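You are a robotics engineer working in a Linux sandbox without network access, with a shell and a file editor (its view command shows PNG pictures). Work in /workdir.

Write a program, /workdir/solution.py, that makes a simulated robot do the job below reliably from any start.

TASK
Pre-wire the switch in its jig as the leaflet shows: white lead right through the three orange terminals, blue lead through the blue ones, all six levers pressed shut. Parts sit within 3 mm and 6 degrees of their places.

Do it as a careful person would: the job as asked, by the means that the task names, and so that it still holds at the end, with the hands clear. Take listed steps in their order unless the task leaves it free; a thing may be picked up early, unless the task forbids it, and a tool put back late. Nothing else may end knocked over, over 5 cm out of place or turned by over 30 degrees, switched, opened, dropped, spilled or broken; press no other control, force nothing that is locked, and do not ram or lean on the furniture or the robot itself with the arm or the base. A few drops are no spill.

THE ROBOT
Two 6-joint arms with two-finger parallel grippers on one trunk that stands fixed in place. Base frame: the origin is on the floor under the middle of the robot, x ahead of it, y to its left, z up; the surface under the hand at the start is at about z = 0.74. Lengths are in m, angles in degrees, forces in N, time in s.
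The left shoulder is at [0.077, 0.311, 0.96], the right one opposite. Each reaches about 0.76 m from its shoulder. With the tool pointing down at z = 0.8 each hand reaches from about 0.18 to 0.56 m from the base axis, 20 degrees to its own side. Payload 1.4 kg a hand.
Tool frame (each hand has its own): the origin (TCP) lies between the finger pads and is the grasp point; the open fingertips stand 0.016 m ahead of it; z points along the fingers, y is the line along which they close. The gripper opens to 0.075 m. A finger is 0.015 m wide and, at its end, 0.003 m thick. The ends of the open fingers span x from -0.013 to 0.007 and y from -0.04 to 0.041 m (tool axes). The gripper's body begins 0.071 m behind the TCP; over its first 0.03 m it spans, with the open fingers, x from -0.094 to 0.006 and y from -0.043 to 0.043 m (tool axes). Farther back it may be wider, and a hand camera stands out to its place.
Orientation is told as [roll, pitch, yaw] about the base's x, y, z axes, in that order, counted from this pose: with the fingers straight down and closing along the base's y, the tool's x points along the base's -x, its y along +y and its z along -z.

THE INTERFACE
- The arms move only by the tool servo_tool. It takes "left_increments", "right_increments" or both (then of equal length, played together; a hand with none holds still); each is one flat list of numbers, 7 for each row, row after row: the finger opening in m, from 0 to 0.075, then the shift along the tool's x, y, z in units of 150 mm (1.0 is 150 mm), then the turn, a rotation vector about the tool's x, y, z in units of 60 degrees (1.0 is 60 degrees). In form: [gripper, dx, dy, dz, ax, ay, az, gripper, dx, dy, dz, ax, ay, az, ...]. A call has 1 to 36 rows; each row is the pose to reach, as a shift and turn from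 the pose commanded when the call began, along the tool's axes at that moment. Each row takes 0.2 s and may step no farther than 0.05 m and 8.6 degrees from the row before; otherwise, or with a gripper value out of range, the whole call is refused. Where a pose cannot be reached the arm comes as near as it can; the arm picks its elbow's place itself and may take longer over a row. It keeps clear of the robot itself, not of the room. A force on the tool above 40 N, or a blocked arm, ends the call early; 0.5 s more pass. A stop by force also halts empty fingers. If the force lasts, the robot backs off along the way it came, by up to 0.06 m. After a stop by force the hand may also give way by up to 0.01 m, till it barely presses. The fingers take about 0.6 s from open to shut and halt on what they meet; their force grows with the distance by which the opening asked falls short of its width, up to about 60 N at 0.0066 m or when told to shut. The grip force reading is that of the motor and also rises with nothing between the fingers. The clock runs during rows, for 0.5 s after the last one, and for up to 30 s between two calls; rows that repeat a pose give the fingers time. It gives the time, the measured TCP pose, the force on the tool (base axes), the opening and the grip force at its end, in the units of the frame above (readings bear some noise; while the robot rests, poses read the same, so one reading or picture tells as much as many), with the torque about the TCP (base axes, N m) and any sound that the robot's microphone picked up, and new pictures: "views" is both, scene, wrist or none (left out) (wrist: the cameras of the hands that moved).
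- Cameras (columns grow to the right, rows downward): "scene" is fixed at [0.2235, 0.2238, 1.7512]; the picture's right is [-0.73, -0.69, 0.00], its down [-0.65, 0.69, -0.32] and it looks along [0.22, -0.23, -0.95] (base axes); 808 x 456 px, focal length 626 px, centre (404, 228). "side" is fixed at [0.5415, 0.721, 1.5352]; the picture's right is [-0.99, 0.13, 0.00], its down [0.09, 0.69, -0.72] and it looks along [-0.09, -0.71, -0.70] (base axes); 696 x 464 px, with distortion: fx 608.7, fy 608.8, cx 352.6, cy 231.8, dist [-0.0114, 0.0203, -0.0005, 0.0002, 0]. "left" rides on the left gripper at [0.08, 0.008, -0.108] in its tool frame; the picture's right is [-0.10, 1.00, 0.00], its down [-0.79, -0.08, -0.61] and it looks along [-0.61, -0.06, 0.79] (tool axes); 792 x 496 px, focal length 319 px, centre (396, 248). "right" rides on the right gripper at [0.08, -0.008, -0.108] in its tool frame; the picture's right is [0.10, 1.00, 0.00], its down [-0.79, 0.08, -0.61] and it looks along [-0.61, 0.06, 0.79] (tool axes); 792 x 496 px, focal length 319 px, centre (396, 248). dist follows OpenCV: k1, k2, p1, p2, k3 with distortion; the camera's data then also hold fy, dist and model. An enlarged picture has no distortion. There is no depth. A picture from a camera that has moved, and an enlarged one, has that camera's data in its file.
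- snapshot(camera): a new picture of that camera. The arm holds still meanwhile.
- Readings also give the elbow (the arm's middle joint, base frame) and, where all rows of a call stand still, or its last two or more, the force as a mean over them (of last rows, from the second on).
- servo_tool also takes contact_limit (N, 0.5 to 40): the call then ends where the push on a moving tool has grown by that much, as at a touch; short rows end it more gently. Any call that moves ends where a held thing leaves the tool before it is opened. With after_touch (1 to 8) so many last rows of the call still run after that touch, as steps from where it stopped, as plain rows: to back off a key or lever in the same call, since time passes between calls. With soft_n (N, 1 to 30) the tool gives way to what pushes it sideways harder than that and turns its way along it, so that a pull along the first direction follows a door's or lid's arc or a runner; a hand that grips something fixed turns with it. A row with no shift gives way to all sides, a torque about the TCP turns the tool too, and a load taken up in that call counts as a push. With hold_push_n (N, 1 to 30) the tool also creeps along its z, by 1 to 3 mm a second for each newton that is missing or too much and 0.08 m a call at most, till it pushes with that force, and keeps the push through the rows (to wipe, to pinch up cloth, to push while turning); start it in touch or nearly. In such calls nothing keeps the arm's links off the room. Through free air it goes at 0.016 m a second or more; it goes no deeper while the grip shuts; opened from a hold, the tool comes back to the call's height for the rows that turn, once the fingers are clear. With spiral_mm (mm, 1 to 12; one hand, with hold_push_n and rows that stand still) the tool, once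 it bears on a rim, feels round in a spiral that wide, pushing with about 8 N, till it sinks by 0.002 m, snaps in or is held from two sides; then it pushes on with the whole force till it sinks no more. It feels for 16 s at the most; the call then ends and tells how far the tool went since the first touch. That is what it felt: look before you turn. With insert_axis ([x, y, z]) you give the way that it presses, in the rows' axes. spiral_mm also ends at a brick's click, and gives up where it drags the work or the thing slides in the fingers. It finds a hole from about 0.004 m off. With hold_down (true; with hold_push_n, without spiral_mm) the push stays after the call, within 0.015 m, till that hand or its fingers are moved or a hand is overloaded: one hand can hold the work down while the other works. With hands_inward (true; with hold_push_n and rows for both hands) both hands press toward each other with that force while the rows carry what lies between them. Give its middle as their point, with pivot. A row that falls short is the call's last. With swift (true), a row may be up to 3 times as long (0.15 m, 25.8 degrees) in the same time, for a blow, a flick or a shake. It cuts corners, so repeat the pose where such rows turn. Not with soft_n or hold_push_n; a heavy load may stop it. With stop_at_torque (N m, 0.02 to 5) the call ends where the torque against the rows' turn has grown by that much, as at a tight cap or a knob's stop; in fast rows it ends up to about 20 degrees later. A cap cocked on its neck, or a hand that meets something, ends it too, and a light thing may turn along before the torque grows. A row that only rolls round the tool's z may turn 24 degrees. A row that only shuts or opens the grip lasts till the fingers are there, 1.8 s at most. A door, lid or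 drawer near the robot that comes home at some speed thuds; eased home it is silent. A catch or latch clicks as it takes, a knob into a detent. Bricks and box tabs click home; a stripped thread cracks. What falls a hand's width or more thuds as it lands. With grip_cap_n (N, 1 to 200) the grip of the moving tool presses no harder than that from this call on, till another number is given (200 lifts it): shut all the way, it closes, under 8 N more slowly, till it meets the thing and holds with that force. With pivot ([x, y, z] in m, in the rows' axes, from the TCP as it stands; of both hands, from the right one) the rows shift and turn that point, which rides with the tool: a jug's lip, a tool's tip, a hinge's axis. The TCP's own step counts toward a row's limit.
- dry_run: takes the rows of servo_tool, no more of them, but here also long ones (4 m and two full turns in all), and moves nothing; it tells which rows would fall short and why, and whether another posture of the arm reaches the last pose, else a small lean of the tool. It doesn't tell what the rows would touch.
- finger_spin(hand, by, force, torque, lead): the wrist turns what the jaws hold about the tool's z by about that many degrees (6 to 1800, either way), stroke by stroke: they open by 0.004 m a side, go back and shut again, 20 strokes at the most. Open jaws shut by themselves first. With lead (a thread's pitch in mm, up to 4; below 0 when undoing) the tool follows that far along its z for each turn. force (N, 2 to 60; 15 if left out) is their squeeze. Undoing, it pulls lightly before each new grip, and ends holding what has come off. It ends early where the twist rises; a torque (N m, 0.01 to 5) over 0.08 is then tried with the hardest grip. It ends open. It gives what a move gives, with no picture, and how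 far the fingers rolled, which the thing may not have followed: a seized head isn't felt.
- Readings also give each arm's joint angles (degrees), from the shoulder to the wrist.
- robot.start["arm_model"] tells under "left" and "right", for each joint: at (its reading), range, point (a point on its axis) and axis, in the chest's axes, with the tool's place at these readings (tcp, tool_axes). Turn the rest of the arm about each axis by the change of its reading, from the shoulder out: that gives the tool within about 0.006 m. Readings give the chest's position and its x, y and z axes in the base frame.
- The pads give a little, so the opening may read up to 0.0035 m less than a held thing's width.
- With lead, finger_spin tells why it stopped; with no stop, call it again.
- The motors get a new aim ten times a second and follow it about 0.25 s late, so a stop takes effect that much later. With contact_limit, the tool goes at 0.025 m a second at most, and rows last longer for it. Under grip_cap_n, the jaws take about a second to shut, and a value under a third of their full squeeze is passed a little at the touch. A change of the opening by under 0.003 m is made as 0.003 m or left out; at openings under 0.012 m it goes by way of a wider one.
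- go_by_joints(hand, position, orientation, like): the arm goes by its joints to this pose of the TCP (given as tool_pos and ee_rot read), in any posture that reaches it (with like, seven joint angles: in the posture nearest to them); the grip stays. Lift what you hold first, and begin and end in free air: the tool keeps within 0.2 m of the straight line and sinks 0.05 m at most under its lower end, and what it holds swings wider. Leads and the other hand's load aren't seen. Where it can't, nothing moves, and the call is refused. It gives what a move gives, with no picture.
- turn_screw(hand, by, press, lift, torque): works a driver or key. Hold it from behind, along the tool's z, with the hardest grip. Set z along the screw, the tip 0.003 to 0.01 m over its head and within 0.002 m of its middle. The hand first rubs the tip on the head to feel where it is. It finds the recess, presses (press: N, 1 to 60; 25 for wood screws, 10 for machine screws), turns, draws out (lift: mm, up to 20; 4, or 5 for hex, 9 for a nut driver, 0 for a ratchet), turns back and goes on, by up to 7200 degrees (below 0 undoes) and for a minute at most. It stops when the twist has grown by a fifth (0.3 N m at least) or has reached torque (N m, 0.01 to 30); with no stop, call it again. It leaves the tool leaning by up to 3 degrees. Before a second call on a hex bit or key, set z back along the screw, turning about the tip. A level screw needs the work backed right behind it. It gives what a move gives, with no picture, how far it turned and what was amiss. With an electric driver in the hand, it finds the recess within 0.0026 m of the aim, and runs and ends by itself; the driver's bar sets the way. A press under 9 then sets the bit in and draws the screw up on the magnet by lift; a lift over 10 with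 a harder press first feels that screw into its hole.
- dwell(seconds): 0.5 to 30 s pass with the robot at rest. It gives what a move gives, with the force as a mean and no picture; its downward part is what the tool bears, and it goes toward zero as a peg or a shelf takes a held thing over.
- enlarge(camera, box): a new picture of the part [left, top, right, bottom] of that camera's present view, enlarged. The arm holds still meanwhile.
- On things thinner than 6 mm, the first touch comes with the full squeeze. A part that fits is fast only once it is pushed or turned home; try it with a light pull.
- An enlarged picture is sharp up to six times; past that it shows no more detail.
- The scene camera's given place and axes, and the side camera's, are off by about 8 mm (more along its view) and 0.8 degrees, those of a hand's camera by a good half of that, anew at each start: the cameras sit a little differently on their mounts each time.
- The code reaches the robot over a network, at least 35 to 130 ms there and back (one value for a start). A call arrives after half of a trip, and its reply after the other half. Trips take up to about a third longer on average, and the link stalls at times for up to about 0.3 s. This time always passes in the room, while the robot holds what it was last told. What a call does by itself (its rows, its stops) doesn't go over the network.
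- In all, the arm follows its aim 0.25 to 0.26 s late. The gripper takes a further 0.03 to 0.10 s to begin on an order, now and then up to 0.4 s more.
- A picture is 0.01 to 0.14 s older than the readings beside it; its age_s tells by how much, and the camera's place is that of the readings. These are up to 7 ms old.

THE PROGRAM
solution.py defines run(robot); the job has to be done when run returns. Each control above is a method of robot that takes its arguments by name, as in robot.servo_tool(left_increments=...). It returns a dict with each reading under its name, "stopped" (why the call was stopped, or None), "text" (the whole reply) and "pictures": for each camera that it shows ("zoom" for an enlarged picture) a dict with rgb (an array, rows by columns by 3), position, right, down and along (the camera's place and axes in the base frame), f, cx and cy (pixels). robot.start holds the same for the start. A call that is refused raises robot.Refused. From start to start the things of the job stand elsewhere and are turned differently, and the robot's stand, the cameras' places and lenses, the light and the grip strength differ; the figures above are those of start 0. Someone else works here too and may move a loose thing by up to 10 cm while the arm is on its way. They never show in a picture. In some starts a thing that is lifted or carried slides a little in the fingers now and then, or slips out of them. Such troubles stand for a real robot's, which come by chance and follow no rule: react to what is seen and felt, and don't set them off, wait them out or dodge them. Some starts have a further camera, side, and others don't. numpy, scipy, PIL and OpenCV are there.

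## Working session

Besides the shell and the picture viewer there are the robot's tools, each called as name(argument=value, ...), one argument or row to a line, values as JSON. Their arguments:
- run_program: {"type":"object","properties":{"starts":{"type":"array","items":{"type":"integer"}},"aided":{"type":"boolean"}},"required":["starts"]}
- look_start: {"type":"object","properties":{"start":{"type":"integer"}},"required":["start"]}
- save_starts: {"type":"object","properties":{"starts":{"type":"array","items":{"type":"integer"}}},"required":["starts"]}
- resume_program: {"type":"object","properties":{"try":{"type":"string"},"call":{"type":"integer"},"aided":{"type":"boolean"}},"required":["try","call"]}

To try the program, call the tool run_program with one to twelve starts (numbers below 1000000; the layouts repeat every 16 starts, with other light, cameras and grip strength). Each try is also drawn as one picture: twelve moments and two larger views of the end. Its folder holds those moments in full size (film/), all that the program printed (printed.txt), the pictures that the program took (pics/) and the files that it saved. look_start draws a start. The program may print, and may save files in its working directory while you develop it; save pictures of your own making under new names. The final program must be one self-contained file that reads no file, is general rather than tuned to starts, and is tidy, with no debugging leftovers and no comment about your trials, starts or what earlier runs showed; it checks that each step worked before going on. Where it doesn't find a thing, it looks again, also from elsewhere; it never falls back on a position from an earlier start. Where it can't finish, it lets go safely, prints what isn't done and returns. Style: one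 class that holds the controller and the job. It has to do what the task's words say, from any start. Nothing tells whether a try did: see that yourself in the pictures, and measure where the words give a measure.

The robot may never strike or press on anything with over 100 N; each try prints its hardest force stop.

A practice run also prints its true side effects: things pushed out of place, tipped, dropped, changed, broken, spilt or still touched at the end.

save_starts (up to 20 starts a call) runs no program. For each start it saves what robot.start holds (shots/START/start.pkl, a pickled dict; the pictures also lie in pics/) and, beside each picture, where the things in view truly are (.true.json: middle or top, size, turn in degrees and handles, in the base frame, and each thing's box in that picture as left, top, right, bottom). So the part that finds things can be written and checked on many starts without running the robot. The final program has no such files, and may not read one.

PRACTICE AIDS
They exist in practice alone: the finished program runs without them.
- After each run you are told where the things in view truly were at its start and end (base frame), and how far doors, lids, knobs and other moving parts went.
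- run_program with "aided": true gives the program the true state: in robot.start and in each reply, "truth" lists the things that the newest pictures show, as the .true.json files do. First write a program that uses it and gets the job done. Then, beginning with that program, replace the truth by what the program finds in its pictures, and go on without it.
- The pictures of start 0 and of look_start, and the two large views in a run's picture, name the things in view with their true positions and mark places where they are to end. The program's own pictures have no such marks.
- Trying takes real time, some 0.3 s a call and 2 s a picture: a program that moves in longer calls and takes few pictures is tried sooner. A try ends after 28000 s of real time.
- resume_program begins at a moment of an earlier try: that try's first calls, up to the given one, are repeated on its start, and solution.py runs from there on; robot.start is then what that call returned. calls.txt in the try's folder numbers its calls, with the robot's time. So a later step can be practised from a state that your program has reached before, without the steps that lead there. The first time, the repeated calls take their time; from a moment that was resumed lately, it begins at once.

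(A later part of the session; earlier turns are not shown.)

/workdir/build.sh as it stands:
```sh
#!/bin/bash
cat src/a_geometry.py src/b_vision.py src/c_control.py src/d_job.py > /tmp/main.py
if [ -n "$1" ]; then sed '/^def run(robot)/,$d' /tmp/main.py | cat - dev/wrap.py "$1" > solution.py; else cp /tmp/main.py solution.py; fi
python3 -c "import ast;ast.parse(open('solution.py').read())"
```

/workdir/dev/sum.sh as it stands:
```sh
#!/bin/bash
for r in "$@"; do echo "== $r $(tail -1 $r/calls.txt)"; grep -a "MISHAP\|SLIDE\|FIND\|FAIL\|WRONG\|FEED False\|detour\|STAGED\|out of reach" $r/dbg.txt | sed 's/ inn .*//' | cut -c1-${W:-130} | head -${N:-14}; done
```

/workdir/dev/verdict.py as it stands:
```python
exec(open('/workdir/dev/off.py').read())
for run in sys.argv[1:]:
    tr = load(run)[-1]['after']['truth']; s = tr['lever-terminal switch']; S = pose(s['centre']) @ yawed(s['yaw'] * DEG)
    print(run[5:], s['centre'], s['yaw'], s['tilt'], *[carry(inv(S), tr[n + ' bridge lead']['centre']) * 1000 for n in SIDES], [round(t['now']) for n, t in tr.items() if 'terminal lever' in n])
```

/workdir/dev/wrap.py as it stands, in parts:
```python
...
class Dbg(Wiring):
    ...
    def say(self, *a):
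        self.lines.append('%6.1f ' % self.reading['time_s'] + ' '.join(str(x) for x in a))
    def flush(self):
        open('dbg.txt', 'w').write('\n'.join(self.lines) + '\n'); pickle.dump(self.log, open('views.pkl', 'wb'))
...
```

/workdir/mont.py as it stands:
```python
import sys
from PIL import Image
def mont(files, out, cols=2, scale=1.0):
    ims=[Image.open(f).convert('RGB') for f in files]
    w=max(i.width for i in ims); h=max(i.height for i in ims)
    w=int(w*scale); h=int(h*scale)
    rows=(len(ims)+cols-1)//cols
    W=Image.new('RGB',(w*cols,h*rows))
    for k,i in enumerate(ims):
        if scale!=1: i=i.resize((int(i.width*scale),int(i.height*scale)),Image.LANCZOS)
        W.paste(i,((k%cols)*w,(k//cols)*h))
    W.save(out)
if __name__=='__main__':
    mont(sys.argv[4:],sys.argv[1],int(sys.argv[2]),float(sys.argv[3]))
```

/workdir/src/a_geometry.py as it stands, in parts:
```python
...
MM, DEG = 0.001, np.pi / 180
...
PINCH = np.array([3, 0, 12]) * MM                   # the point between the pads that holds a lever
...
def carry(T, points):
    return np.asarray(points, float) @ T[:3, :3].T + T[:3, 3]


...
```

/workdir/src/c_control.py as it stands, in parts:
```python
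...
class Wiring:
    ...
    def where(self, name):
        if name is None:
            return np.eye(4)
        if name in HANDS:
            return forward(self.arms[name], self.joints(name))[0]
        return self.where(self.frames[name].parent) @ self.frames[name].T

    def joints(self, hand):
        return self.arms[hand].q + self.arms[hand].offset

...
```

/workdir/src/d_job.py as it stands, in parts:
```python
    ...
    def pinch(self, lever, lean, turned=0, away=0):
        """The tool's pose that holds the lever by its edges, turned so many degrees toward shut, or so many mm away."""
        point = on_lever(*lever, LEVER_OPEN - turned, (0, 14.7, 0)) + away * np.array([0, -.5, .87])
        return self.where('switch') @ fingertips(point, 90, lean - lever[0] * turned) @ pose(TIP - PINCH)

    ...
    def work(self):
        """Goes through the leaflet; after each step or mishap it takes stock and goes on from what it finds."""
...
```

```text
truly, parts that move: first blue terminal lever turns from 0 (shut) to 60 (open) degrees: 60 at the start, 0 to 60 on the way, 0 at the end; second blue terminal lever turns from 0 (shut) to 60 (open) degrees: 60 at the start, 0 to 60 on the way, 0 at the end; third blue terminal lever turns from 0 (shut) to 60 (open) degrees: 60 at the start, 0 to 60 on the way, 0 at the end; first orange terminal lever turns from 0 (shut) to 60 (open) degrees: 60 at the start, 0 to 60 on the way, -0 at the end; second orange terminal lever turns from 0 (shut) to 60 (open) degrees: 60 at the start, 0 to 60 on the way, -0 at the end; third orange terminal lever turns from 0 (shut) to 60 (open) degrees: 60 at the start, 0 to 60 on the way, 0 at the end

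start 308: the program ran to its end; ended at 398 s after 247 calls; force stops 0; side effects: none; picture: runs/045_start308/film.png
truly, at the start (base frame, m): lever-terminal switch middle [0.504, 0.208, 0.754], turned -54.0 degrees; white bridge lead middle [0.502, -0.14, 0.765], turned -90.0 degrees; blue bridge lead middle [0.458, -0.14, 0.765], turned -90.0 degrees; grey bell push module middle [0.47, 0.44, 0.757], turned -90.0 degrees; white socket module middle [0.47, 0.385, 0.757], turned -90.0 degrees; cream switch module middle [0.47, 0.33, 0.757], turned -90.0 degrees; red pigtail middle [0.561, 0.434, 0.788], turned -90.0 degrees; brown pigtail middle [0.562, 0.402, 0.788], turned -90.0 degrees; white pigtail middle [0.562, 0.368, 0.788], turned -90.0 degrees; blue pigtail middle [0.597, 0.433, 0.788], turned -90.0 degrees; third blue terminal lever middle [0.485, 0.218, 0.776], turned to 60.0 degrees (shut 0.0, open 60.0); third orange terminal lever middle [0.5, 0.229, 0.776], turned to 60.0 degrees (shut 0.0, open 60.0); green pigtail middle [0.597, 0.4, 0.788], turned -90.0 degrees; black pigtail middle [0.598, 0.368, 0.788], turned -90.0 degrees; second blue terminal lever middle [0.496, 0.202, 0.776], turned to 60.0 degrees (shut 0.0, open 60.0); second orange terminal lever middle [0.511, 0.213, 0.776], turned to 60.0 degrees (shut 0.0, open 60.0)
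truly, at the end (base frame, m): lever-terminal switch middle [0.524, 0.051, 0.772], turned -90.0 degrees; white bridge lead middle [0.535, 0.02, 0.781], turned -91.0 degrees; blue bridge lead middle [0.513, 0.02, 0.781], turned -91.0 degrees; grey bell push module middle [0.47, 0.44, 0.757], turned -90.0 degrees; white socket module middle [0.47, 0.385, 0.757], turned -90.0 degrees; cream switch module middle [0.47, 0.33, 0.757], turned -90.0 degrees; red pigtail middle [0.561, 0.434, 0.788], turned -90.0 degrees; brown pigtail middle [0.562, 0.402, 0.788], turned -90.0 degrees; white pigtail middle [0.562, 0.368, 0.788], turned -90.0 degrees; blue pigtail middle [0.597, 0.433, 0.788], turned -90.0 degrees; green pigtail middle [0.597, 0.4, 0.788], turned -90.0 degrees; black pigtail middle [0.598, 0.368, 0.788], turned -90.0 degrees; yellow pigtail middle [0.598, 0.336, 0.788], turned -90.0 degrees; white face plate middle [0.49, 0.755, 0.757], turned -90.0 degrees; first blue terminal lever middle [0.511, 0.031, 0.787], turned to 0.0 degrees (shut 0.0, open 60.0); second blue terminal lever middle [0.511, 0.051, 0.787], turned to 0.0 degrees (shut 0.0, open 60.0)
truly, parts that move: third blue terminal lever turns from 0 (shut) to 60 (open) degrees: 60 at the start, 0 to 60 on the way, 0.3 at the end; third orange terminal lever turns from 0 (shut) to 60 (open) degrees: 60 at the start, 0 to 60 on the way, 0 at the end; second blue terminal lever turns from 0 (shut) to 60 (open) degrees: 60 at the start, 0 to 60 on the way, 0 at the end; second orange terminal lever turns from 0 (shut) to 60 (open) degrees: 60 at the start, 0 to 60 on the way, -0 at the end; first blue terminal lever turns from 0 (shut) to 60 (open) degrees: 60 at the start, 0 to 60 on the way,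 0 at the end; first orange terminal lever turns from 0 (shut) to 60 (open) degrees: 60 at the start, 0 to 60 on the way, -0 at the end

start 309: the program ran to its end; ended at 606 s after 372 calls; force stops 0; side effects: none; picture: runs/045_start309/film.png
truly, at the start (base frame, m): lever-terminal switch middle [0.423, 0.184, 0.754], turned 98.0 degrees; white bridge lead middle [0.452, -0.19, 0.765], turned -90.0 degrees; blue bridge lead middle [0.408, -0.19, 0.765], turned -90.0 degrees; grey bell push module middle [0.42, 0.39, 0.757], turned -90.0 degrees; white socket module middle [0.42, 0.335, 0.757], turned -90.0 degrees; red pigtail middle [0.511, 0.384, 0.788], turned -90.0 degrees; cream switch module middle [0.42, 0.28, 0.757], turned -90.0 degrees; brown pigtail middle [0.512, 0.352, 0.788], turned -90.0 degrees; triple switch leaflet middle [0.65, -0.135, 0.873], turned -90.0 degrees; white pigtail middle [0.512, 0.318, 0.788], turned -90.0 degrees; blue pigtail middle [0.547, 0.383, 0.788], turned -90.0 degrees; first orange terminal lever middle [0.411, 0.202, 0.776], turned to 60.0 degrees (shut 0.0, open 60.0); green pigtail middle [0.547, 0.35, 0.788], turned -90.0 degrees; first blue terminal lever middle [0.43, 0.205, 0.776], turned to 60.0 degrees (shut 0.0, open 60.0); black pigtail middle [0.548, 0.318, 0.788], turned -90.0 degrees; second orange terminal lever middle [0.414, 0.183, 0.776], turned to 60.0 degrees (shut 0.0, open 60.0)
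truly, at the end (base frame, m): lever-terminal switch middle [0.475, 0.0, 0.772], turned -89.0 degrees; white bridge lead middle [0.487, -0.03, 0.781], turned -89.0 degrees; blue bridge lead middle [0.465, -0.031, 0.781], turned -89.0 degrees; grey bell push module middle [0.42, 0.39, 0.757], turned -90.0 degrees; white socket module middle [0.42, 0.335, 0.757], turned -90.0 degrees; cream switch module middle [0.42, 0.28, 0.757], turned -90.0 degrees; red pigtail middle [0.511, 0.384, 0.788], turned -90.0 degrees; brown pigtail middle [0.512, 0.352, 0.788], turned -90.0 degrees; white pigtail middle [0.512, 0.318, 0.788], turned -90.0 degrees; blue pigtail middle [0.547, 0.383, 0.788], turned -90.0 degrees; green pigtail middle [0.547, 0.35, 0.788], turned -90.0 degrees; black pigtail middle [0.548, 0.318, 0.788], turned -90.0 degrees; white face plate middle [0.44, 0.705, 0.757], turned -90.0 degrees; yellow pigtail middle [0.548, 0.286, 0.788], turned -90.0 degrees; first blue terminal lever middle [0.461, -0.02, 0.787], turned to 0.0 degrees (shut 0.0, open 60.0); second blue terminal lever middle [0.461, 0.0, 0.787], turned to 0.0 degrees (shut 0.0, open 60.0)
truly, parts that move: first orange terminal lever turns from 0 (shut) to 60 (open) degrees: 60 at the start, 0 to 60 on the way, -0 at the end; first blue terminal lever turns from 0 (shut) to 60 (open) degrees: 60 at the start, 0 to 60 on the way, 0 at the end; second orange terminal lever turns from 0 (shut) to 60 (open) degrees: 60 at the start, 0 to 60 on the way, -0 at the end; second blue terminal lever turns from 0 (shut) to 60 (open) degrees: 60 at the start, 0 to 60 on the way, 0 at the end; third orange terminal lever turns from 0 (shut) to 60 (open) degrees: 60 at the start, 0 to 60 on the way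, 0 at the end; third blue terminal lever turns from 0 (shut) to 60 (open) degrees: 60 at the start, 0 to 60 on the way, 0 at the end

start 310: the program ran to its end; ended at 488 s after 289 calls; force stops 0; side effects: none; picture: runs/045_start310/film.png
truly, at the start (base frame, m): lever-terminal switch middle [0.568, 0.193, 0.754], turned 163.0 degrees; white bridge lead middle [0.502, -0.19, 0.765], turned -90.0 degrees; blue bridge lead middle [0.458, -0.19, 0.765], turned -90.0 degrees; grey bell push module middle [0.47, 0.39, 0.757], turned -90.0 degrees; white socket module middle [0.47, 0.335, 0.757], turned -90.0 degrees; cream switch module middle [0.47, 0.28, 0.757], turned -90.0 degrees; red pigtail middle [0.561, 0.384, 0.788], turned -90.0 degrees; brown pigtail middle [0.562, 0.352, 0.788], turned -90.0 degrees; white pigtail middle [0.562, 0.318, 0.788], turned -90.0 degrees; blue pigtail middle [0.597, 0.383, 0.788], turned -90.0 degrees; green pigtail middle [0.597, 0.35, 0.788], turned -90.0 degrees; black pigtail middle [0.598, 0.318, 0.788], turned -90.0 degrees; yellow pigtail middle [0.598, 0.286, 0.788], turned -90.0 degrees; white face plate middle [0.49, 0.705, 0.757], turned -90.0 degrees; first blue terminal lever middle [0.552, 0.207, 0.776], turned to 60.0 degrees (shut 0.0, open 60.0); first orange terminal lever middle [0.546, 0.189, 0.776], turned to 60.0 degrees (shut 0.0, open 60.0)
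truly, at the end (base frame, m): lever-terminal switch middle [0.525, 0.001, 0.772], turned -90.0 degrees; white bridge lead middle [0.535, -0.03, 0.781], turned -91.0 degrees; blue bridge lead middle [0.513, -0.03, 0.781], turned -91.0 degrees; grey bell push module middle [0.47, 0.39, 0.757], turned -90.0 degrees; white socket module middle [0.47, 0.335, 0.757], turned -90.0 degrees; cream switch module middle [0.47, 0.28, 0.757], turned -90.0 degrees; red pigtail middle [0.561, 0.384, 0.788], turned -90.0 degrees; brown pigtail middle [0.562, 0.352, 0.788], turned -90.0 degrees; white pigtail middle [0.562, 0.318, 0.788], turned -90.0 degrees; blue pigtail middle [0.597, 0.383, 0.788], turned -90.0 degrees; white face plate middle [0.49, 0.705, 0.757], turned -90.0 degrees; green pigtail middle [0.597, 0.35, 0.788], turned -90.0 degrees; first blue terminal lever middle [0.511, -0.019, 0.787], turned to 0.0 degrees (shut 0.0, open 60.0); black pigtail middle [0.598, 0.318, 0.788], turned -90.0 degrees; second blue terminal lever middle [0.511, 0.001, 0.787], turned to 0.1 degrees (shut 0.0, open 60.0); first orange terminal lever middle [0.538, -0.019, 0.787], turned to -0.0 degrees (shut 0.0, open 60.0)
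truly, parts that move: first blue terminal lever turns from 0 (shut) to 60 (open) degrees: 60 at the start, 0 to 60 on the way, 0 at the end; first orange terminal lever turns from 0 (shut) to 60 (open) degrees: 60 at the start, 0 to 60 on the way, -0 at the end; second orange terminal lever turns from 0 (shut) to 60 (open) degrees: 60 at the start, 0 to 60 on the way, -0 at the end; third orange terminal lever turns from 0 (shut) to 60 (open) degrees: 60 at the start, 0 to 60 on the way, 0 at the end; second blue terminal lever turns from 0 (shut) to 60 (open) degrees: 60 at the start, 0 to 60 on the way, 0.1 at the end; third blue terminal lever turns from 0 (shut) to 60 (open) degrees: 60 at the start, 0 to 60 on the way, 0.2 at the end
Mishap: stopped in row 7 (left hand): the held thing left the tool; the commanded pose is now the measured one

start 311: the program ran to its end; ended at 459 s after 280 calls; force stops 0; side effects: none; picture: runs/045_start311/film.png
truly, at the start (base frame, m): lever-terminal switch middle [0.509, 0.111, 0.754], turned 69.0 degrees; white bridge lead middle [0.502, -0.24, 0.765], turned -90.0 degrees; blue bridge lead middle [0.458, -0.24, 0.765], turned -90.0 degrees; grey bell push module middle [0.47, 0.34, 0.757], turned -90.0 degrees; white socket module middle [0.47, 0.285, 0.757], turned -90.0 degrees; red pigtail middle [0.561, 0.334, 0.788], turned -90.0 degrees; cream switch module middle [0.47, 0.23, 0.757], turned -90.0 degrees; brown pigtail middle [0.562, 0.302, 0.788], turned -90.0 degrees; white pigtail middle [0.562, 0.268, 0.788], turned -90.0 degrees; blue pigtail middle [0.597, 0.333, 0.788], turned -90.0 degrees; green pigtail middle [0.597, 0.3, 0.788], turned -90.0 degrees; white face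 plate middle [0.49, 0.655, 0.757], turned -90.0 degrees; black pigtail middle [0.598, 0.268, 0.788], turned -90.0 degrees; yellow pigtail middle [0.598, 0.236, 0.788], turned -90.0 degrees; first orange terminal lever middle [0.507, 0.133, 0.776], turned to 60.0 degrees (shut 0.0, open 60.0); second orange terminal lever middle [0.5, 0.114, 0.776], turned to 60.0 degrees (shut 0.0, open 60.0)
truly, at the end (base frame, m): lever-terminal switch middle [0.526, -0.05, 0.772], turned -90.0 degrees; white bridge lead middle [0.536, -0.08, 0.781], turned -90.0 degrees; blue bridge lead middle [0.514, -0.08, 0.781], turned -91.0 degrees; grey bell push module middle [0.47, 0.34, 0.757], turned -90.0 degrees; white socket module middle [0.47, 0.285, 0.757], turned -90.0 degrees; cream switch module middle [0.47, 0.23, 0.757], turned -90.0 degrees; white face plate middle [0.49, 0.655, 0.757], turned -90.0 degrees; red pigtail middle [0.561, 0.334, 0.788], turned -90.0 degrees; first blue terminal lever middle [0.512, -0.069, 0.787], turned to 0.0 degrees (shut 0.0, open 60.0); brown pigtail middle [0.562, 0.302, 0.788], turned -90.0 degrees; second blue terminal lever middle [0.512, -0.05, 0.787], turned to 0.0 degrees (shut 0.0, open 60.0); first orange terminal lever middle [0.539, -0.069, 0.787], turned to -0.0 degrees (shut 0.0, open 60.0); third blue terminal lever middle [0.512, -0.03, 0.787], turned to 0.0 degrees (shut 0.0, open 60.0); white pigtail middle [0.562, 0.268, 0.788], turned -90.0 degrees; second orange terminal lever middle [0.539, -0.05, 0.787], turned to -0.0 degrees (shut 0.0, open 60.0); blue pigtail middle [0.597, 0.333, 0.788], turned -90.0 degrees
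truly, parts that move: first orange terminal lever turns from 0 (shut) to 60 (open) degrees: 60 at the start, 0 to 60 on the way, -0 at the end; second orange terminal lever turns from 0 (shut) to 60 (open) degrees: 60 at the start, 0 to 60 on the way, -0 at the end; third orange terminal lever turns from 0 (shut) to 60 (open) degrees: 60 at the start, 0 to 60 on the way, -0 at the end; third blue terminal lever turns from 0 (shut) to 60 (open) degrees: 60 at the start, 0 to 60 on the way, 0 at the end; second blue terminal lever turns from 0 (shut) to 60 (open) degrees: 60 at the start, 0 to 60 on the way, 0 at the end; first blue terminal lever turns from 0 (shut) to 60 (open) degrees: 60 at the start, 0 to 60 on the way, 0 at the end

start 312: the program ran to its end; ended at 408 s after 242 calls; force stops 0; side effects: none; picture: runs/045_start312/film.png
truly, at the start (base frame, m): lever-terminal switch middle [0.496, 0.293, 0.754], turned 73.0 degrees; white bridge lead middle [0.502, -0.09, 0.765], turned -90.0 degrees; blue bridge lead middle [0.458, -0.09, 0.765], turned -90.0 degrees; third orange terminal lever middle [0.482, 0.277, 0.776], turned to 60.0 degrees (shut 0.0, open 60.0); second orange terminal lever middle [0.487, 0.296, 0.776], turned to 60.0 degrees (shut 0.0, open 60.0); third blue terminal lever middle [0.5, 0.272, 0.776], turned to 60.0 degrees (shut 0.0, open 60.0); first orange terminal lever middle [0.493, 0.315, 0.776], turned to 60.0 degrees (shut 0.0, open 60.0); second blue terminal lever middle [0.505, 0.29, 0.776], turned to 60.0 degrees (shut 0.0, open 60.0); first blue terminal lever middle [0.511, 0.309, 0.776], turned to 60.0 degrees (shut 0.0, open 60.0); cream switch module middle [0.47, 0.38, 0.757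], turned -90.0 degrees; white socket module middle [0.47, 0.435, 0.757], turned -90.0 degrees; white pigtail middle [0.562, 0.418, 0.788], turned -90.0 degrees; yellow pigtail middle [0.598, 0.386, 0.788], turned -90.0 degrees; brown pigtail middle [0.562, 0.452, 0.788], turned -90.0 degrees; grey bell push module middle [0.47, 0.49, 0.757], turned -90.0 degrees; black pigtail middle [0.598, 0.418, 0.788], turned -90.0 degrees
truly, at the end (base frame, m): lever-terminal switch middle [0.525, 0.1, 0.772], turned -90.0 degrees; white bridge lead middle [0.536, 0.07, 0.781], turned -91.0 degrees; blue bridge lead middle [0.514, 0.07, 0.781], turned -91.0 degrees; white socket module middle [0.47, 0.435, 0.757], turned -90.0 degrees; grey bell push module middle [0.47, 0.49, 0.757], turned -90.0 degrees; cream switch module middle [0.47, 0.38, 0.757], turned -90.0 degrees; brown pigtail middle [0.562, 0.452, 0.788], turned -90.0 degrees; red pigtail middle [0.561, 0.484, 0.788], turned -90.0 degrees; white pigtail middle [0.562, 0.418, 0.788], turned -90.0 degrees; green pigtail middle [0.597, 0.45, 0.788], turned -90.0 degrees; blue pigtail middle [0.597, 0.483, 0.788], turned -90.0 degrees; black pigtail middle [0.598, 0.418, 0.788], turned -90.0 degrees; yellow pigtail middle [0.598, 0.386, 0.788], turned -90.0 degrees
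truly, parts that move: third orange terminal lever turns from 0 (shut) to 60 (open) degrees: 60 at the start, 0 to 60 on the way, 0 at the end; second orange terminal lever turns from 0 (shut) to 60 (open) degrees: 60 at the start, 0 to 60 on the way, -0 at the end; third blue terminal lever turns from 0 (shut) to 60 (open) degrees: 60 at the start, 0 to 60 on the way, 0 at the end; first orange terminal lever turns from 0 (shut) to 60 (open) degrees: 60 at the start, 0 to 60 on the way, -0 at the end; second blue terminal lever turns from 0 (shut) to 60 (open) degrees: 60 at the start, 0 to 60 on the way, 0 at the end; first blue terminal lever turns from 0 (shut) to 60 (open) degrees: 60 at the start, 0 to 60 on the way, 0 at the end
```

```bash
cd /workdir; python3 dev/verdict.py runs/045_start3*; N=12 W=110 dev/sum.sh runs/045_start3*
```

```text
045_start301 [0.525, -0.05, 0.772] -89.0 0 [31.19 10.46  9.  ] [ 31.8  -11.56   9.  ] [0, 0, 0, 0, 0, 0]
045_start302 [0.476, 0.0, 0.772] -90.0 0 [30. 10.  9.] [ 30. -12.   9.] [0, 0, 0, 0, 0, 0]
045_start303 [0.525, 0.001, 0.772] -91.0 0 [30.82 10.54  9.  ] [ 31.2  -11.46   9.  ] [0, 0, 0, 0, 0, 0]
045_start304 [0.475, 0.05, 0.772] -91.0 0 [29.82 10.52  9.  ] [ 31.2  -11.46   9.  ] [0, 0, 0, 0, 0, 0]
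045_start305 [0.476, -0.05, 0.772] -90.0 0 [30. 11.  9.] [ 30. -12.   9.] [0, 0, 0, 0, 0, 0]
045_start306 [0.476, -0.099, 0.772] -90.0 0 [31. 10.  9.] [ 31. -12.   9.] [0, 0, 0, 0, 0, 0]
045_start307 [0.525, 0.0, 0.772] -89.0 0 [31.2  11.46  9.  ] [ 30.8  -11.54   9.  ] [0, 0, 0, 0, 0, 0]
045_start308 [0.524, 0.051, 0.772] -90.0 0 [31. 11.  9.] [ 31. -11.   9.] [0, 0, 0, 0, 0, 0]
045_start309 [0.475, 0.0, 0.772] -89.0 0 [30.2  11.47  9.  ] [ 30.82 -10.54   9.  ] [0, 0, 0, 0, 0, 0]
045_start310 [0.525, 0.001, 0.772] -90.0 0 [31. 10.  9.] [ 31. -12.   9.] [0, 0, 0, 0, 0, 0]
045_start311 [0.526, -0.05, 0.772] -90.0 0 [30. 10.  9.] [ 30. -12.   9.] [0, 0, 0, 0, 0, 0]
045_start312 [0.525, 0.1, 0.772] -90.0 0 [30. 11.  9.] [ 30. -11.   9.] [0, 0, 0, 0, 0, 0]
== runs/045_start301 269 432.3 s snapshot
== runs/045_start302 264 421.1 s snapshot
  32.9 ROUTE switch left detour 5.9 took 6.9
== runs/045_start303 241 387.2 s snapshot
 111.3 v35 left camera white FAIL share 0.23 n 6
== runs/045_start304 271 462.8 s snapshot
  34.9 ROUTE switch left detour 6.0 took 3.1
== runs/045_start305 237 384.7 s snapshot
  57.0 MISHAP stopped in row 20 (left hand): the held thing left the tool; the commanded pose is now the measu
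  66.2 FIND switch [ 0.48 -0.06  0.8 ]
== runs/045_start306 267 439.6 s snapshot
  34.9 ROUTE switch left detour 5.0 took 1.7
== runs/045_start307 244 413.8 s snapshot
== runs/045_start308 247 398.5 s snapshot
 100.5 v34 left camera white FAIL share 0.58 n 14
 102.6 v35 left camera white FAIL share 0.55 n 16
 104.9 v36 left camera white FAIL share 0.00 n 0
== runs/045_start309 372 605.6 s snapshot
   8.3 FIND rack [0.46 0.   0.74]
  53.7 ROUTE switch left detour 5.8 took 2.7
== runs/045_start310 289 487.7 s snapshot
  33.5 ROUTE switch left detour 7.5 took 9.0
 102.1 MISHAP stopped in row 7 (left hand): the held thing left the tool; the commanded pose is now the measur
 110.7 FIND switch [0.36 0.   0.78]
 217.8 v54 left camera white FAIL share 0.53 n 17
 222.2 v57 left camera white FAIL share 0.00 n 0
 224.6 v59 left camera white FAIL share 0.00 n 0
== runs/045_start311 280 458.7 s snapshot
  35.6 ROUTE switch left detour 6.6 took 4.0
== runs/045_start312 242 408.3 s snapshot
  10.6 FIND rack [0.46 0.   0.74]
 264.1 SLIDE blue 4.0 
```

```bash
cd /workdir && grep -a "STEP\|FEED\|TIP\|PRESS\|ST \|PLAN\|FIND\|ROUTE" runs/045_start309/dbg.txt | cut -c1-150; head -22 runs/045_start309/dbg.txt | cut -c1-90
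```

```text
   0.0 STEP take_stock 
   8.3 FIND rack [0.46 0.   0.74]
  53.7 STEP seat_switch 
  53.7 ROUTE switch left detour 5.8 took 2.7
  92.2 STEP take_stock 
  97.8 STEP seat_switch 
  97.8 ROUTE switch right final 0.8 took 0.1
 132.9 STEP take_stock 
 138.2 STEP thread ('white',)
 138.2 ROUTE white right final 0.2 took 0.1
 162.6 TIP [-28.92   0.68  23.84] in switch: est [114.32  11.77  46.29] true [115.  13.  47.]
 167.1 TIP [-2.11  0.6   6.39] in switch: est [87.51 11.58 28.64] true [88. 12. 29.]
 171.7 TIP [-3.57  0.86  2.41] in switch: est [88.97 11.63 24.87] true [89. 12. 25.]
 176.1 TIP [-1.71  0.39  0.73] in switch: est [87.11 11.57 23.31] true [87. 12. 23.]
 178.3 TIP [12.62 -0.45  1.  ] in switch: est [72.78 10.97 23.7 ] true [73. 11. 24.]
 180.7 TIP [29.83  0.3   0.61] in switch: est [55.57 11.29 23.11] true [56. 11. 23.]
 183.2 TIP [45.12 -0.83  0.68] in switch: est [40.28  9.98 23.28] true [41. 11. 23.]
 185.6 TIP [55.13  0.37 -0.65] in switch: est [30.26 10.66 22.46] true [31. 11. 23.]
 185.6 FEED True (0, 0.3) from [-1.71  0.39  0.73] to [55.13  0.37 -0.65]
 190.7 STEP take_stock 
 200.5 STEP shut_levers ('white',)
 200.5 PLAN ('right', 56, 40)
 227.5 PRESS (1, 19.5)
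 235.1 ST [60, 19, 60, 60, 60, 60] [0.474, 0.0, 0.772] tilt 1
 258.3 PRESS (1, 0)
 266.1 ST [60, 0, 60, 15, 60, 60] [0.474, 0.0, 0.773] tilt 4
 285.7 PRESS (1, -19.5)
 293.3 ST [60, 0, 60, 0, 60, 20] [0.474, 0.0, 0.772] tilt 0
 298.1 STEP take_stock 
 302.9 STEP thread ('blue',)
 302.9 ROUTE blue right final 0.0 took 0.0
 326.7 TIP [-27.29   0.52  23.22] in switch: est [112.69 -10.65  45.26] true [112. -11.  46.]
 331.0 TIP [-2.5   0.31  3.64] in switch: est [ 87.9  -11.15  25.82] true [ 87. -11.  26.]
 335.6 TIP [-2.52  1.19  0.5 ] in switch: est [87.92 -9.84 22.91] true [87. -9. 23.]
 340.0 TIP [-2.08 -0.5   0.04] in switch: est [ 87.47 -11.11  22.66] true [ 87. -11.  23.]
 342.4 TIP [12.53 -0.4   0.84] in switch: est [ 72.87 -11.45  23.3 ] true [ 72. -11.  23.]
 344.9 TIP [29.98 -0.39  0.67] in switch: est [ 55.41 -11.51  23.25] true [ 56. -11.  23.]
 347.3 TIP [44.18  0.4   1.18] in switch: est [ 41.22 -10.74  23.81] true [ 41. -11.  24.]
 349.7 TIP [54.78  0.    0.74] in switch: est [ 30.62 -11.4   23.9 ] true [ 31. -11.  24.]
 349.7 FEED True (0, 0.3) from [-2.08 -0.5   0.04] to [54.78  0.    0.74]
 354.7 STEP take_stock 
 364.6 STEP shut_levers ('blue',)
 364.6 PLAN ('right', 12, 40)
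 462.7 PRESS (-1, 19.5)
 470.1 ST [20, 0, 60, 0, 60, 0] [0.476, 0.0, 0.772] tilt 0
 495.3 STEP take_stock 
 500.0 STEP shut_levers ('blue',)
 500.0 PLAN ('right', 12, 40)
 527.9 PRESS (-1, 0)
 535.3 ST [0, 0, 20, 0, 60, 0] [0.476, -0.001, 0.772] tilt 0
 586.5 PRESS (-1, -19.5)
 593.9 ST [0, 0, 0, 0, 20, 0] [0.476, -0.001, 0.772] tilt 0
 600.1 STEP take_stock 
   0.0 STEP take_stock 
   7.2 v1 left camera left OK share 1.00 n 211 inn [-0.8   4.65 -3.07  0.1  -0.03 -0.27] s
   8.3 v2 right camera right OK share 1.00 n 211 inn [ 2.64 -1.04  3.15 -0.01 -0.34  0.03]
   8.3 v4 scene camera jig OK share 1.00 n 520 inn [ 1.1  -2.19 -8.78 -0.32  0.54  1.96] s
   8.3 v8 scene camera switch OK share 0.97 n 475 inn [-0.65  0.73 -2.58  0.13 -0.07  1.78
   8.3 FIND rack [0.46 0.   0.74]
   8.3 v13 scene camera rack OK share 0.99 n 411 inn [ 4.13 -3.08 -7.17 -0.    0.21  1.96]
  17.4 v14 right camera rack OK share 0.83 n 338 inn [-7.87  1.73  8.14  2.25  0.49  2.24]
  27.1 v15 left camera rack OK share 0.88 n 370 inn [ 3.13 -3.32  1.01 -0.87 -0.44 -1.24] 
  33.5 v16 scene camera white OK share 0.96 n 205 inn [-0.06 -0.07 -2.6   0.   -0.02  1.78
  33.5 v16 scene camera blue OK share 0.98 n 220 inn [-1.1   0.13 -1.05  0.   -0.02  1.54]
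  40.1 v17 left camera jig OK share 0.99 n 506 inn [-0.89 -1.84 -1.73 -0.25 -0.3   0.09] s
  49.5 v18 right camera jig OK share 0.99 n 508 inn [ 0.42  3.26 -1.07  0.13  0.54 -0.39] 
  53.7 v19 scene camera switch OK share 0.86 n 420 inn [-0.06  0.05 -1.06 -0.01  0.02 -0. 
  53.7 LEVERS ok scene camera [60, 60, 60, 60, 60, 60] [60.0, 60.0, 60.0, 60.0, 60.0, 60.0
  53.7 v20 scene camera white OK share 0.77 n 165 inn [ 1.34 -0.39 -3.25  0.   -0.    0.08
  53.7 v21 scene camera blue OK share 0.86 n 213 inn [ 0.04  0.01 -0.16  0.   -0.02 -0.02]
  53.7 STEP seat_switch 
  53.7 ROUTE switch left detour 5.8 took 2.7
  62.4 v23 left camera switch OK share 0.88 n 419 inn [ 1.5  -0.27 -0.72 -0.15 -0.05 -0.16
  64.8 v24 left camera switch OK share 0.90 n 422 inn [-0.69 -0.2  -0.43 -0.09  0.05  0.01
  75.1 v25 left camera switch OK share 0.82 n 351 inn [ 0.15  0.51  0.15  0.03 -0.12  0.08
```

```bash
cd /workdir && python3 mont.py /tmp/m.png 3 0.55 runs/045_start309/v003.jpg runs/045_start312/v003.jpg runs/045_start308/v033.jpg runs/045_start308/v034.jpg runs/045_start308/v036.jpg runs/045_start308/v037.jpg
```

```text
(no output)
```

View /tmp/m.png

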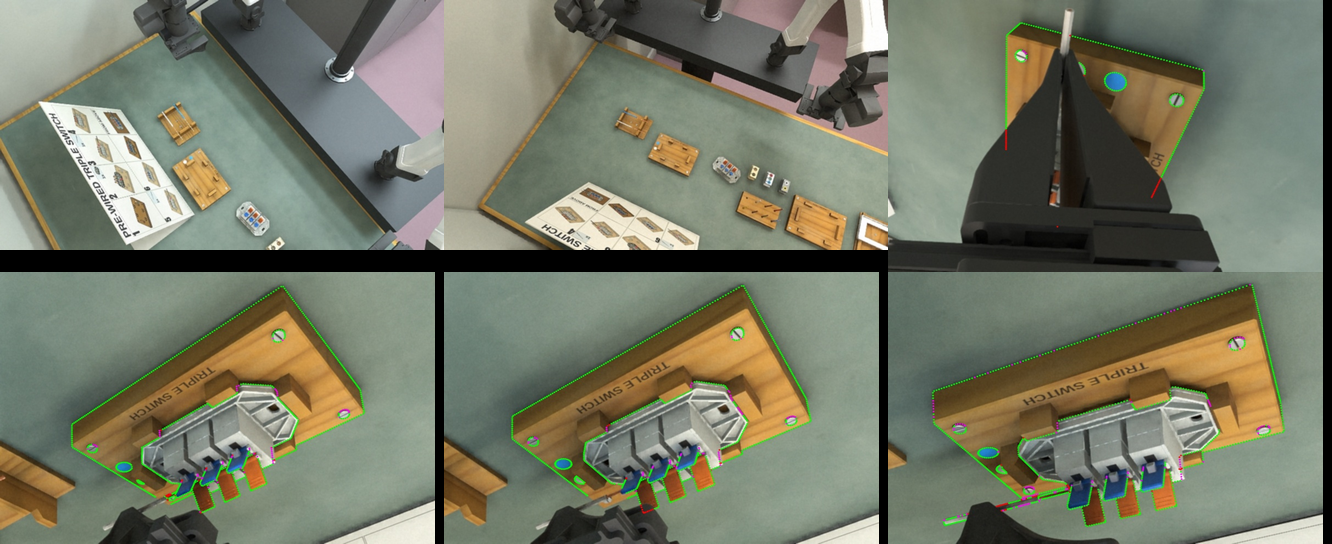

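```bash
cd /workdir && awk '$1>=364 && $1<=470' runs/045_start309/dbg.txt | grep -av "white\|blue OK" | cut -c1-140; grep -a "DOWN" runs/045_start3*/dbg.txt | sed 's/.*start//;s/.dbg.txt//' | awk '{k=$1; $1=""; $2=""; $3=""; a[k]=a[k] $0} END{for(k in a) print k a[k]}' | sort | sed 's/  */ /g'
```

```text
 364.6 v99 scene camera switch OK share 0.86 n 397 inn [-0.09  0.08  0.17 -0.13 -0.03  0.05] sig [1.38 0.71 6.43 0.22 0.21 0.22] chi 0.7
 364.6 LEVERS ok scene camera [0, 0, 0, 60, 60, 60] [0.0, 0.0, -0.0, 60.0, 60.0, 60.0]
 364.6 STEP shut_levers ('blue',)
 364.6 PLAN ('right', 12, 40)
 371.2 v103 right camera jig OK share 0.86 n 447 inn [ 1.26  2.84 -0.17  0.11  0.19 -0.41] sig [3.31 3.25 3.34 0.5  0.47 0.46] chi 1.2
 371.2 v103 right camera switch OK share 0.81 n 318 inn [-0.2   0.07  0.03 -0.16  0.17 -0.08] sig [1.03 1.53 1.43 0.29 0.29 1.02] chi 0.8
 371.2 LEVERS ok right camera [0, 0, 0, 60, 60, 60] [0.0, 0.0, -0.0, 60.0, 60.0, 60.0]
 383.9 v104 right camera jig OK share 0.93 n 451 inn [-0.57 -0.33 -0.93 -0.   -0.06  0.03] sig [1.79 1.97 2.17 0.32 0.29 0.31] chi 0.7
 383.9 v104 right camera switch OK share 0.80 n 299 inn [ 0.08 -0.07  0.1  -0.14  0.08 -0.1 ] sig [0.36 0.94 1.22 0.22 0.2  0.25] chi 0.9
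 402.7 v105 right camera jig OK share 0.92 n 464 inn [-0.53  0.55  0.09  0.08  0.    0.04] sig [2.37 2.45 2.61 0.36 0.35 0.35] chi 0.4
 402.7 v105 right camera switch OK share 0.82 n 315 inn [ 0.06  0.76  0.24 -0.05 -0.   -0.38] sig [1.04 1.5  1.39 0.28 0.28 1.02] chi 1.0
 402.7 LEVERS ok right camera [0, 0, 0, 60, 60, 60] [0.0, 0.0, -0.0, 60.0, 60.0, 59.9]
 419.4 v106 right camera jig OK share 0.89 n 433 inn [ 0.37  0.06 -0.6  -0.   -0.07  0.01] sig [2.05 2.2  2.4  0.35 0.32 0.34] chi 0.3
 419.4 v106 right camera switch OK share 0.75 n 291 inn [-0.01 -0.1   0.3  -0.1   0.07 -0.03] sig [0.36 0.95 1.25 0.22 0.21 0.26] chi 0.7
 426.2 v107 right camera jig OK share 0.94 n 467 inn [-1.49 -0.28  0.37  0.04  0.08  0.15] sig [1.51 1.73 1.93 0.26 0.25 0.26] chi 1.0
 426.2 v107 right camera switch OK share 0.86 n 326 inn [ 0.   -0.38  0.38  0.02 -0.04  0.25] sig [1.04 1.47 1.31 0.28 0.27 1.02] chi 0.4
 426.2 LEVERS ok right camera [0, 0, 0, 60, 60, 60] [0.0, 0.0, -0.0, 60.0, 60.0, 59.9]
 438.4 v108 right camera jig OK share 0.88 n 427 inn [ 1.11  0.26 -0.88 -0.02 -0.07 -0.17] sig [1.77 1.94 2.15 0.31 0.28 0.3 ] chi 0.8
 438.4 v108 right camera switch OK share 0.77 n 292 inn [ 0.06 -0.17  0.23 -0.05  0.1  -0.03] sig [0.35 0.94 1.23 0.22 0.2  0.25] chi 0.6
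 449.1 v109 right camera jig OK share 0.94 n 470 inn [-0.6   0.44  0.36  0.07  0.07  0.03] sig [1.84 2.   2.18 0.3  0.28 0.29] chi 0.4
 449.1 v109 right camera switch OK share 0.83 n 336 inn [ 0.1  -0.09  0.23  0.03  0.02 -0.01] sig [1.04 1.48 1.35 0.28 0.27 1.02] chi 0.2
 449.1 LEVERS ok right camera [0, 0, 0, 60, 60, 60] [0.0, -0.0, -0.0, 60.0, 60.0, 59.9]
 457.6 v110 right camera jig OK share 0.88 n 426 inn [ 0.92  0.13 -0.9   0.01 -0.17  0.01] sig [1.5  1.7  1.94 0.28 0.26 0.27] chi 0.9
 457.6 v110 right camera switch OK share 0.78 n 298 inn [-0.04  0.01  0.04 -0.03  0.03 -0.02] sig [0.35 0.93 1.21 0.21 0.2  0.24] chi 0.3
 462.7 PRESS (-1, 19.5)
 462.7 DOWN [ 18.89 -10.62  39.05] w 9.6
301: [19.96 16.48 40.91] w 9.6 [-0.66 15.35 38.03] w 9.6 [-19.59 14.84 39.94] w 9.6 [19.11 -7.45 39.36] w 9.9 [ -0.01 -10.49 36.96] w 9.6 [-20.06 -11.01 41.29] w 9.6
302: [18.95 15.24 40.9 ] w 9.9 [-0.02 16.1 40.82] w 9.9 [-19.8 16.98 41.68] w 9.9 [ 20.14 -11.19 38.28] w 9.9 [ -0.93 -10.33 38.71] w 9.9 [-19.94 -9.72 40. ] w 9.9
303: [18.91 15.91 41.74] w 9.6 [ 0.15 16.62 41.82] w 9.6 [-19.76 15.71 41.7 ] w 9.6 [19.75 -8.35 40.42] w 9.6 [ 0.07 -10.68 38.06] w 9.6 [-19.22 -11.43 38.24] w 9.6
304: [18.79 16.7 40.3 ] w 9.9 [-0.63 16.45 40.49] w 9.9 [-18.9 17.34 40.87] w 9.9 [20.35 -9.59 38.42] w 9.9 [ 0.23 -11.81 38.58] w 9.9 [-18.41 -11.12 38.13] w 9.9
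305: [20.99 15.89 41.19] w 9.8 [ 0.09 16.53 40.81] w 9.8 [-19.56 16.08 40.84] w 9.8 [19.03 -9.58 37.91] w 9.8 [-0.15 -9.7 37.92] w 9.8 [-19.38 -8.99 38.49] w 9.8
306: [20.8 15.19 39.35] w 9.6 [ 0.23 16.34 40.62] w 9.6 [-19.74 16.36 41.2 ] w 9.6 [ 19.6 -10.76 39.27] w 9.9 [ -0.55 -10.73 38.96] w 9.6 [-19.59 -11.46 37.78] w 9.6
307: [19.78 15.17 40.17] w 9.8 [ 0.21 16.01 41.2 ] w 9.8 [-19.53 16.41 42.24] w 9.6 [19.12 -9.18 39.07] w 9.8 [ 0.4 -10.38 38.65] w 9.8 [-18.98 -10.7 38.59] w 9.8
308: [20.19 15.03 40.68] w 9.9 [ 0.67 16.1 40.3 ] w 9.9 [-19.65 15.68 41.31] w 9.9 [19.37 -9.97 39.22] w 9.9 [ 0.27 -10.53 38.62] w 9.9 [-19.18 -9.35 38.05] w 9.9
309: [20.04 16.21 41.5 ] w 9.6 [-1.22 16.33 40.91] w 9.6 [-20.31 16.87 42.26] w 9.6 [ 18.89 -10.62 39.05] w 9.6 [ 0.04 -11.03 40.24] w 9.6 [-19.42 -11.52 38.84] w 9.6
310: [21.15 15.95 40.99] w 9.6 [-0.51 16.94 41.89] w 9.6 [-19.72 16.55 40.4 ] w 9.6 [ 20.22 -10.86 36.95] w 9.6 [ 0.3 -8.71 38.74] w 9.6 [-19.59 -9.67 39.48] w 9.6
311: [19.85 15.8 40.35] w 9.8 [ 0.93 16.28 39.99] w 9.8 [-20.61 16.57 41.54] w 9.8 [ 18.93 -10.57 38.44] w 9.8 [ -0.37 -10.68 40.38] w 9.8 [-20.26 -10.24 40.52] w 9.8
312: [20.51 16.78 41.14] w 9.7 [ 0.47 16.19 40.77] w 9.7 [-18.83 15.43 39.78] w 9.7 [ 20.48 -10.65 38.54] w 9.7 [ -0.27 -10.46 38.57] w 9.7 [-19.64 -10.97 38.28] w 9.7
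```

```bash
cd /workdir && cat > dev/verb.py <<'E'
class X(Dbg):
    def take_lever(self, hand, lever, lean):
        self.verbose = True; ok = super().take_lever(hand, lever, lean); self.verbose = False
        arm = self.arms[hand]
        self.say('TAKE', ok, lever, 'err', (carry(inv(self.where('switch')) @ self.where(hand), PINCH) - carry(inv(self.where('switch')) @ self.pinch(lever, lean), PINCH)) * 1000,
                 'w %.1f' % (arm.opening * 1000), 'q', self.joints(hand) / DEG, 'lag', arm.lag.T / DEG)
        return ok
def run(robot):
    w = X(robot)
    try: w.work()
    finally: w.flush()
E
./build.sh dev/verb.py
```

```text
(no output)
```

run_program(
  starts=[309],
  aided=true,
)

```text
start 309: the program ran to its end; ended at 487 s after 304 calls; force stops 0; side effects: none; picture: runs/046_start309/film.png
truly, at the start (base frame, m): lever-terminal switch middle [0.423, 0.184, 0.754], turned 98.0 degrees; white bridge lead middle [0.452, -0.19, 0.765], turned -90.0 degrees; blue bridge lead middle [0.408, -0.19, 0.765], turned -90.0 degrees; grey bell push module middle [0.42, 0.39, 0.757], turned -90.0 degrees; white socket module middle [0.42, 0.335, 0.757], turned -90.0 degrees; red pigtail middle [0.511, 0.384, 0.788], turned -90.0 degrees; cream switch module middle [0.42, 0.28, 0.757], turned -90.0 degrees; brown pigtail middle [0.512, 0.352, 0.788], turned -90.0 degrees; triple switch leaflet middle [0.65, -0.135, 0.873], turned -90.0 degrees; white pigtail middle [0.512, 0.318, 0.788], turned -90.0 degrees; blue pigtail middle [0.547, 0.383, 0.788], turned -90.0 degrees; first orange terminal lever middle [0.411, 0.202, 0.776], turned to 60.0 degrees (shut 0.0, open 60.0); green pigtail middle [0.547, 0.35, 0.788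], turned -90.0 degrees; first blue terminal lever middle [0.43, 0.205, 0.776], turned to 60.0 degrees (shut 0.0, open 60.0); black pigtail middle [0.548, 0.318, 0.788], turned -90.0 degrees; second orange terminal lever middle [0.414, 0.183, 0.776], turned to 60.0 degrees (shut 0.0, open 60.0)
truly, at the end (base frame, m): lever-terminal switch middle [0.475, 0.0, 0.772], turned -90.0 degrees; white bridge lead middle [0.486, -0.031, 0.781], turned -89.0 degrees; blue bridge lead middle [0.464, -0.031, 0.781], turned -90.0 degrees; grey bell push module middle [0.42, 0.39, 0.757], turned -90.0 degrees; white socket module middle [0.42, 0.335, 0.757], turned -90.0 degrees; cream switch module middle [0.42, 0.28, 0.757], turned -90.0 degrees; red pigtail middle [0.511, 0.384, 0.788], turned -90.0 degrees; brown pigtail middle [0.512, 0.352, 0.788], turned -90.0 degrees; white pigtail middle [0.512, 0.318, 0.788], turned -90.0 degrees; blue pigtail middle [0.547, 0.383, 0.788], turned -90.0 degrees; green pigtail middle [0.547, 0.35, 0.788], turned -90.0 degrees; black pigtail middle [0.548, 0.318, 0.788], turned -90.0 degrees; white face plate middle [0.44, 0.705, 0.757], turned -90.0 degrees; first blue terminal lever middle [0.461, -0.02, 0.787], turned to 0.0 degrees (shut 0.0, open 60.0); yellow pigtail middle [0.548, 0.286, 0.788], turned -90.0 degrees; second blue terminal lever middle [0.461, -0.001, 0.787], turned to 0.0 degrees (shut 0.0, open 60.0)
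truly, parts that move: first orange terminal lever turns from 0 (shut) to 60 (open) degrees: 60 at the start, 0 to 60 on the way, -0 at the end; first blue terminal lever turns from 0 (shut) to 60 (open) degrees: 60 at the start, 0 to 60 on the way, 0 at the end; second orange terminal lever turns from 0 (shut) to 60 (open) degrees: 60 at the start, 0 to 60 on the way, -0 at the end; second blue terminal lever turns from 0 (shut) to 60 (open) degrees: 60 at the start, 0 to 60 on the way, 0 at the end; third orange terminal lever turns from 0 (shut) to 60 (open) degrees: 60 at the start, 0 to 60 on the way, 0 at the end; third blue terminal lever turns from 0 (shut) to 60 (open) degrees: 60 at the start, 0 to 60 on the way, 0 at the end
```

```bash
cd /workdir; grep -a -n "PLAN" runs/046_start309/dbg.txt; awk '/PLAN/{c++} c>=2' runs/046_start309/dbg.txt | grep -a "follow\|TAKE" | sed 's/  */ /g;s/follow right//;s/ F \[.*//' | cut -c1-250 | tr -d '\r' | head -60; awk '/PLAN/{c++} c>=2' runs/046_start309/dbg.txt | grep -a -A1 "TAKE" | grep -av "TAKE\|--\|PRESS" | cut -c1-100
```

```text
99: 198.6 PLAN ('right', 56, 40)
223: 364.2 PLAN ('right', 12, 40)
 372.8  3 to [445. -16.9 842.35] err [2.15 1.23 2.41] dq [-0.13 0.23 -0.96 0.46 -0.27 0.01]
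 375.2  6 to [456.36 -17.57 823.34] err [3.73 3.69 4.52] dq [ 0.01 -0.48 -0.1 -0.81 -0.24 0.12]
 376.8  2 to [445. -16.9 842.35] err [-1.06 -1.51 -2.63] dq [-0.09 0.37 -0.06 0.29 -0.08 -0.12]
 379.2  6 to [456.36 -17.57 823.34] err [ 0.9 0.26 -2.46] dq [-0.06 0.85 -1. 0.54 -0.1 -0.09]
 381.0  3 to [445. -16.9 842.35] err [ 0.15 -0.72 -2.71] dq [ 0.01 0.85 -0.92 0.77 0.24 -0.01]
 383.4  6 to [456.36 -17.57 823.34] err [-2.67 0.13 0.16] dq [ 0.21 -0.71 1.26 -0.67 0.06 0.11]
 385.0  2 to [445. -16.9 842.35] err [-3.44 -1.75 -3. ] dq [ 0.12 -0.02 0.72 0.03 0.1 0. ]
 387.4  6 to [456.36 -17.57 823.34] err [ 0.41 -0.43 0.36] dq [-0.06 -0.14 0.18 -0.16 0.05 0.04]
 389.2  2 to [445.09 -16.77 842.39] err [-2.39 -2.55 -1.34] dq [-0.06 -0.26 0.76 0. 0.02 -0.12]
 391.6  6 to [456.45 -17.46 823.37] err [ 0.9 -0.09 0.11] dq [-0.03 0.33 -0.64 0.42 0.09 -0.2 ]
 393.6  4 to [462.99 -17.47 812.08] err [1. 0.83 0.18] dq [-0.05 0.42 -0.82 0.47 -0.18 0.07]
 395.7 TAKE True (-1, 19.5) err [-0.08 0.66 -0.2 ] w 9.6 q [34.82 53.93 63.08 53.07 96.9 34.28] lag [[ 0. 0.07 -0.22 0.21 0.04 0.02]
 411.1  2 to [445.37 1.47 842.43] err [ 0.58 1.21 -0.28] dq [ 0.02 0.38 -0.64 0.3 -0.08 0.33]
 413.5  6 to [456.79 0.88 823.41] err [-0.04 0.85 0.62] dq [-0.02 0.04 -0.2 0.11 -0.29 0.03]
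 415.7  4 to [463.38 0.93 812.17] err [ 0.18 -0.58 -0.1 ] dq [-0.08 0.13 -0.22 0.23 -0.06 -0.02]
 418.0 TAKE True (-1, 0) err [-0.31 -0.35 -0.12] w 9.6 q [36.54 56.79 57.61 55.65 96.84 35.18] lag [[-0.01 -0.06 0.14 -0.18 0.09 0.01]
 433.6  3 to [444.93 20.81 842.44] err [-0.83 -0.39 -0.19] dq [ 0.02 -0.42 0.83 -0.53 -0.07 -0.17]
 436.0  6 to [456.37 20.29 823.43] err [-0.33 0.11 -0.68] dq [ 0.03 -0.16 0.45 -0.37 0. 0.08]
 438.2  4 to [462.89 20.32 812.17] err [1.45 2.31 7.84] dq [ 0.03 -0.06 -1.66 1.29 -0.2 0.07]
 438.2 TAKE False (-1, -19.5) err [-2.37 1.57 7.82] w 14.9 q [38.37 60.27 49.14 60.22 97.15 36.97] lag [[ 0.01 0.08 -0.25 0.17 0.06 -0.01]
 444.7  3 to [445.07 20.9 842.43] err [1.36 0.45 0.04] dq [-0.1 0.13 -0.25 -0.1 -0.12 0.04]
 447.1  6 to [456.49 20.37 823.44] err [1.29 0.54 1.21] dq [ 0.03 -0.08 -0.13 -0.14 0.2 -0.11]
 449.3  4 to [463.09 20.36 812.21] err [0.23 2.04 7.49] dq [-0.08 -0.71 -0.33 0.46 -0.72 0.13]
 449.3 TAKE False (-1, -19.5) err [-2.23 0.3 7.49] w 14.9 q [38.26 59.58 50.53 59.35 96.77 37.43] lag [[-0. 0.01 -0.19 0.07 -0.02 0.02]
 456.1  3 to [444.93 20.96 842.45] err [ 0.01 0.93 -0.24] dq [-0. 0.1 -0.12 -0.04 -0.23 0.12]
 458.5  6 to [456.36 20.44 823.47] err [2.11 0.76 2.59] dq [-0.11 -0.03 -0.51 0.09 -0.07 -0. ]
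 460.1  2 to [444.93 20.96 842.45] err [-0.99 -0.39 -1.81] dq [ 0.08 -0.16 0.71 -0.48 0.11 -0.07]
 462.5  6 to [456.36 20.44 823.47] err [1.41 0.85 0.51] dq [-0.05 0.08 -0.26 -0.15 -0.08 -0.12]
 464.7  4 to [462.98 20.43 812.25] err [ 0.41 -0.49 -1.69] dq [-0.06 -0.04 0.46 -0.48 0.09 0.25]
 467.0 TAKE True (-1, -19.5) err [ 0.2 0.21 -1.5 ] w 9.6 q [38.33 60.18 51.37 58.4 97.56 37.5 ] lag [[ 0.05 -0. 0.06 -0.02 0.04 0.06]
 [ 0.54  1.38  1.08  0.77  0.77  0.59]]
 [ 0.56  1.25  0.72  0.46  0.72  0.6 ]]
 [ 0.54  1.39  1.11  0.52  0.76  0.63]]
 [ 0.55  1.52  1.07  0.62  0.84  0.59]]
 [ 0.5   1.5   0.74  0.71  0.78  0.55]]
```

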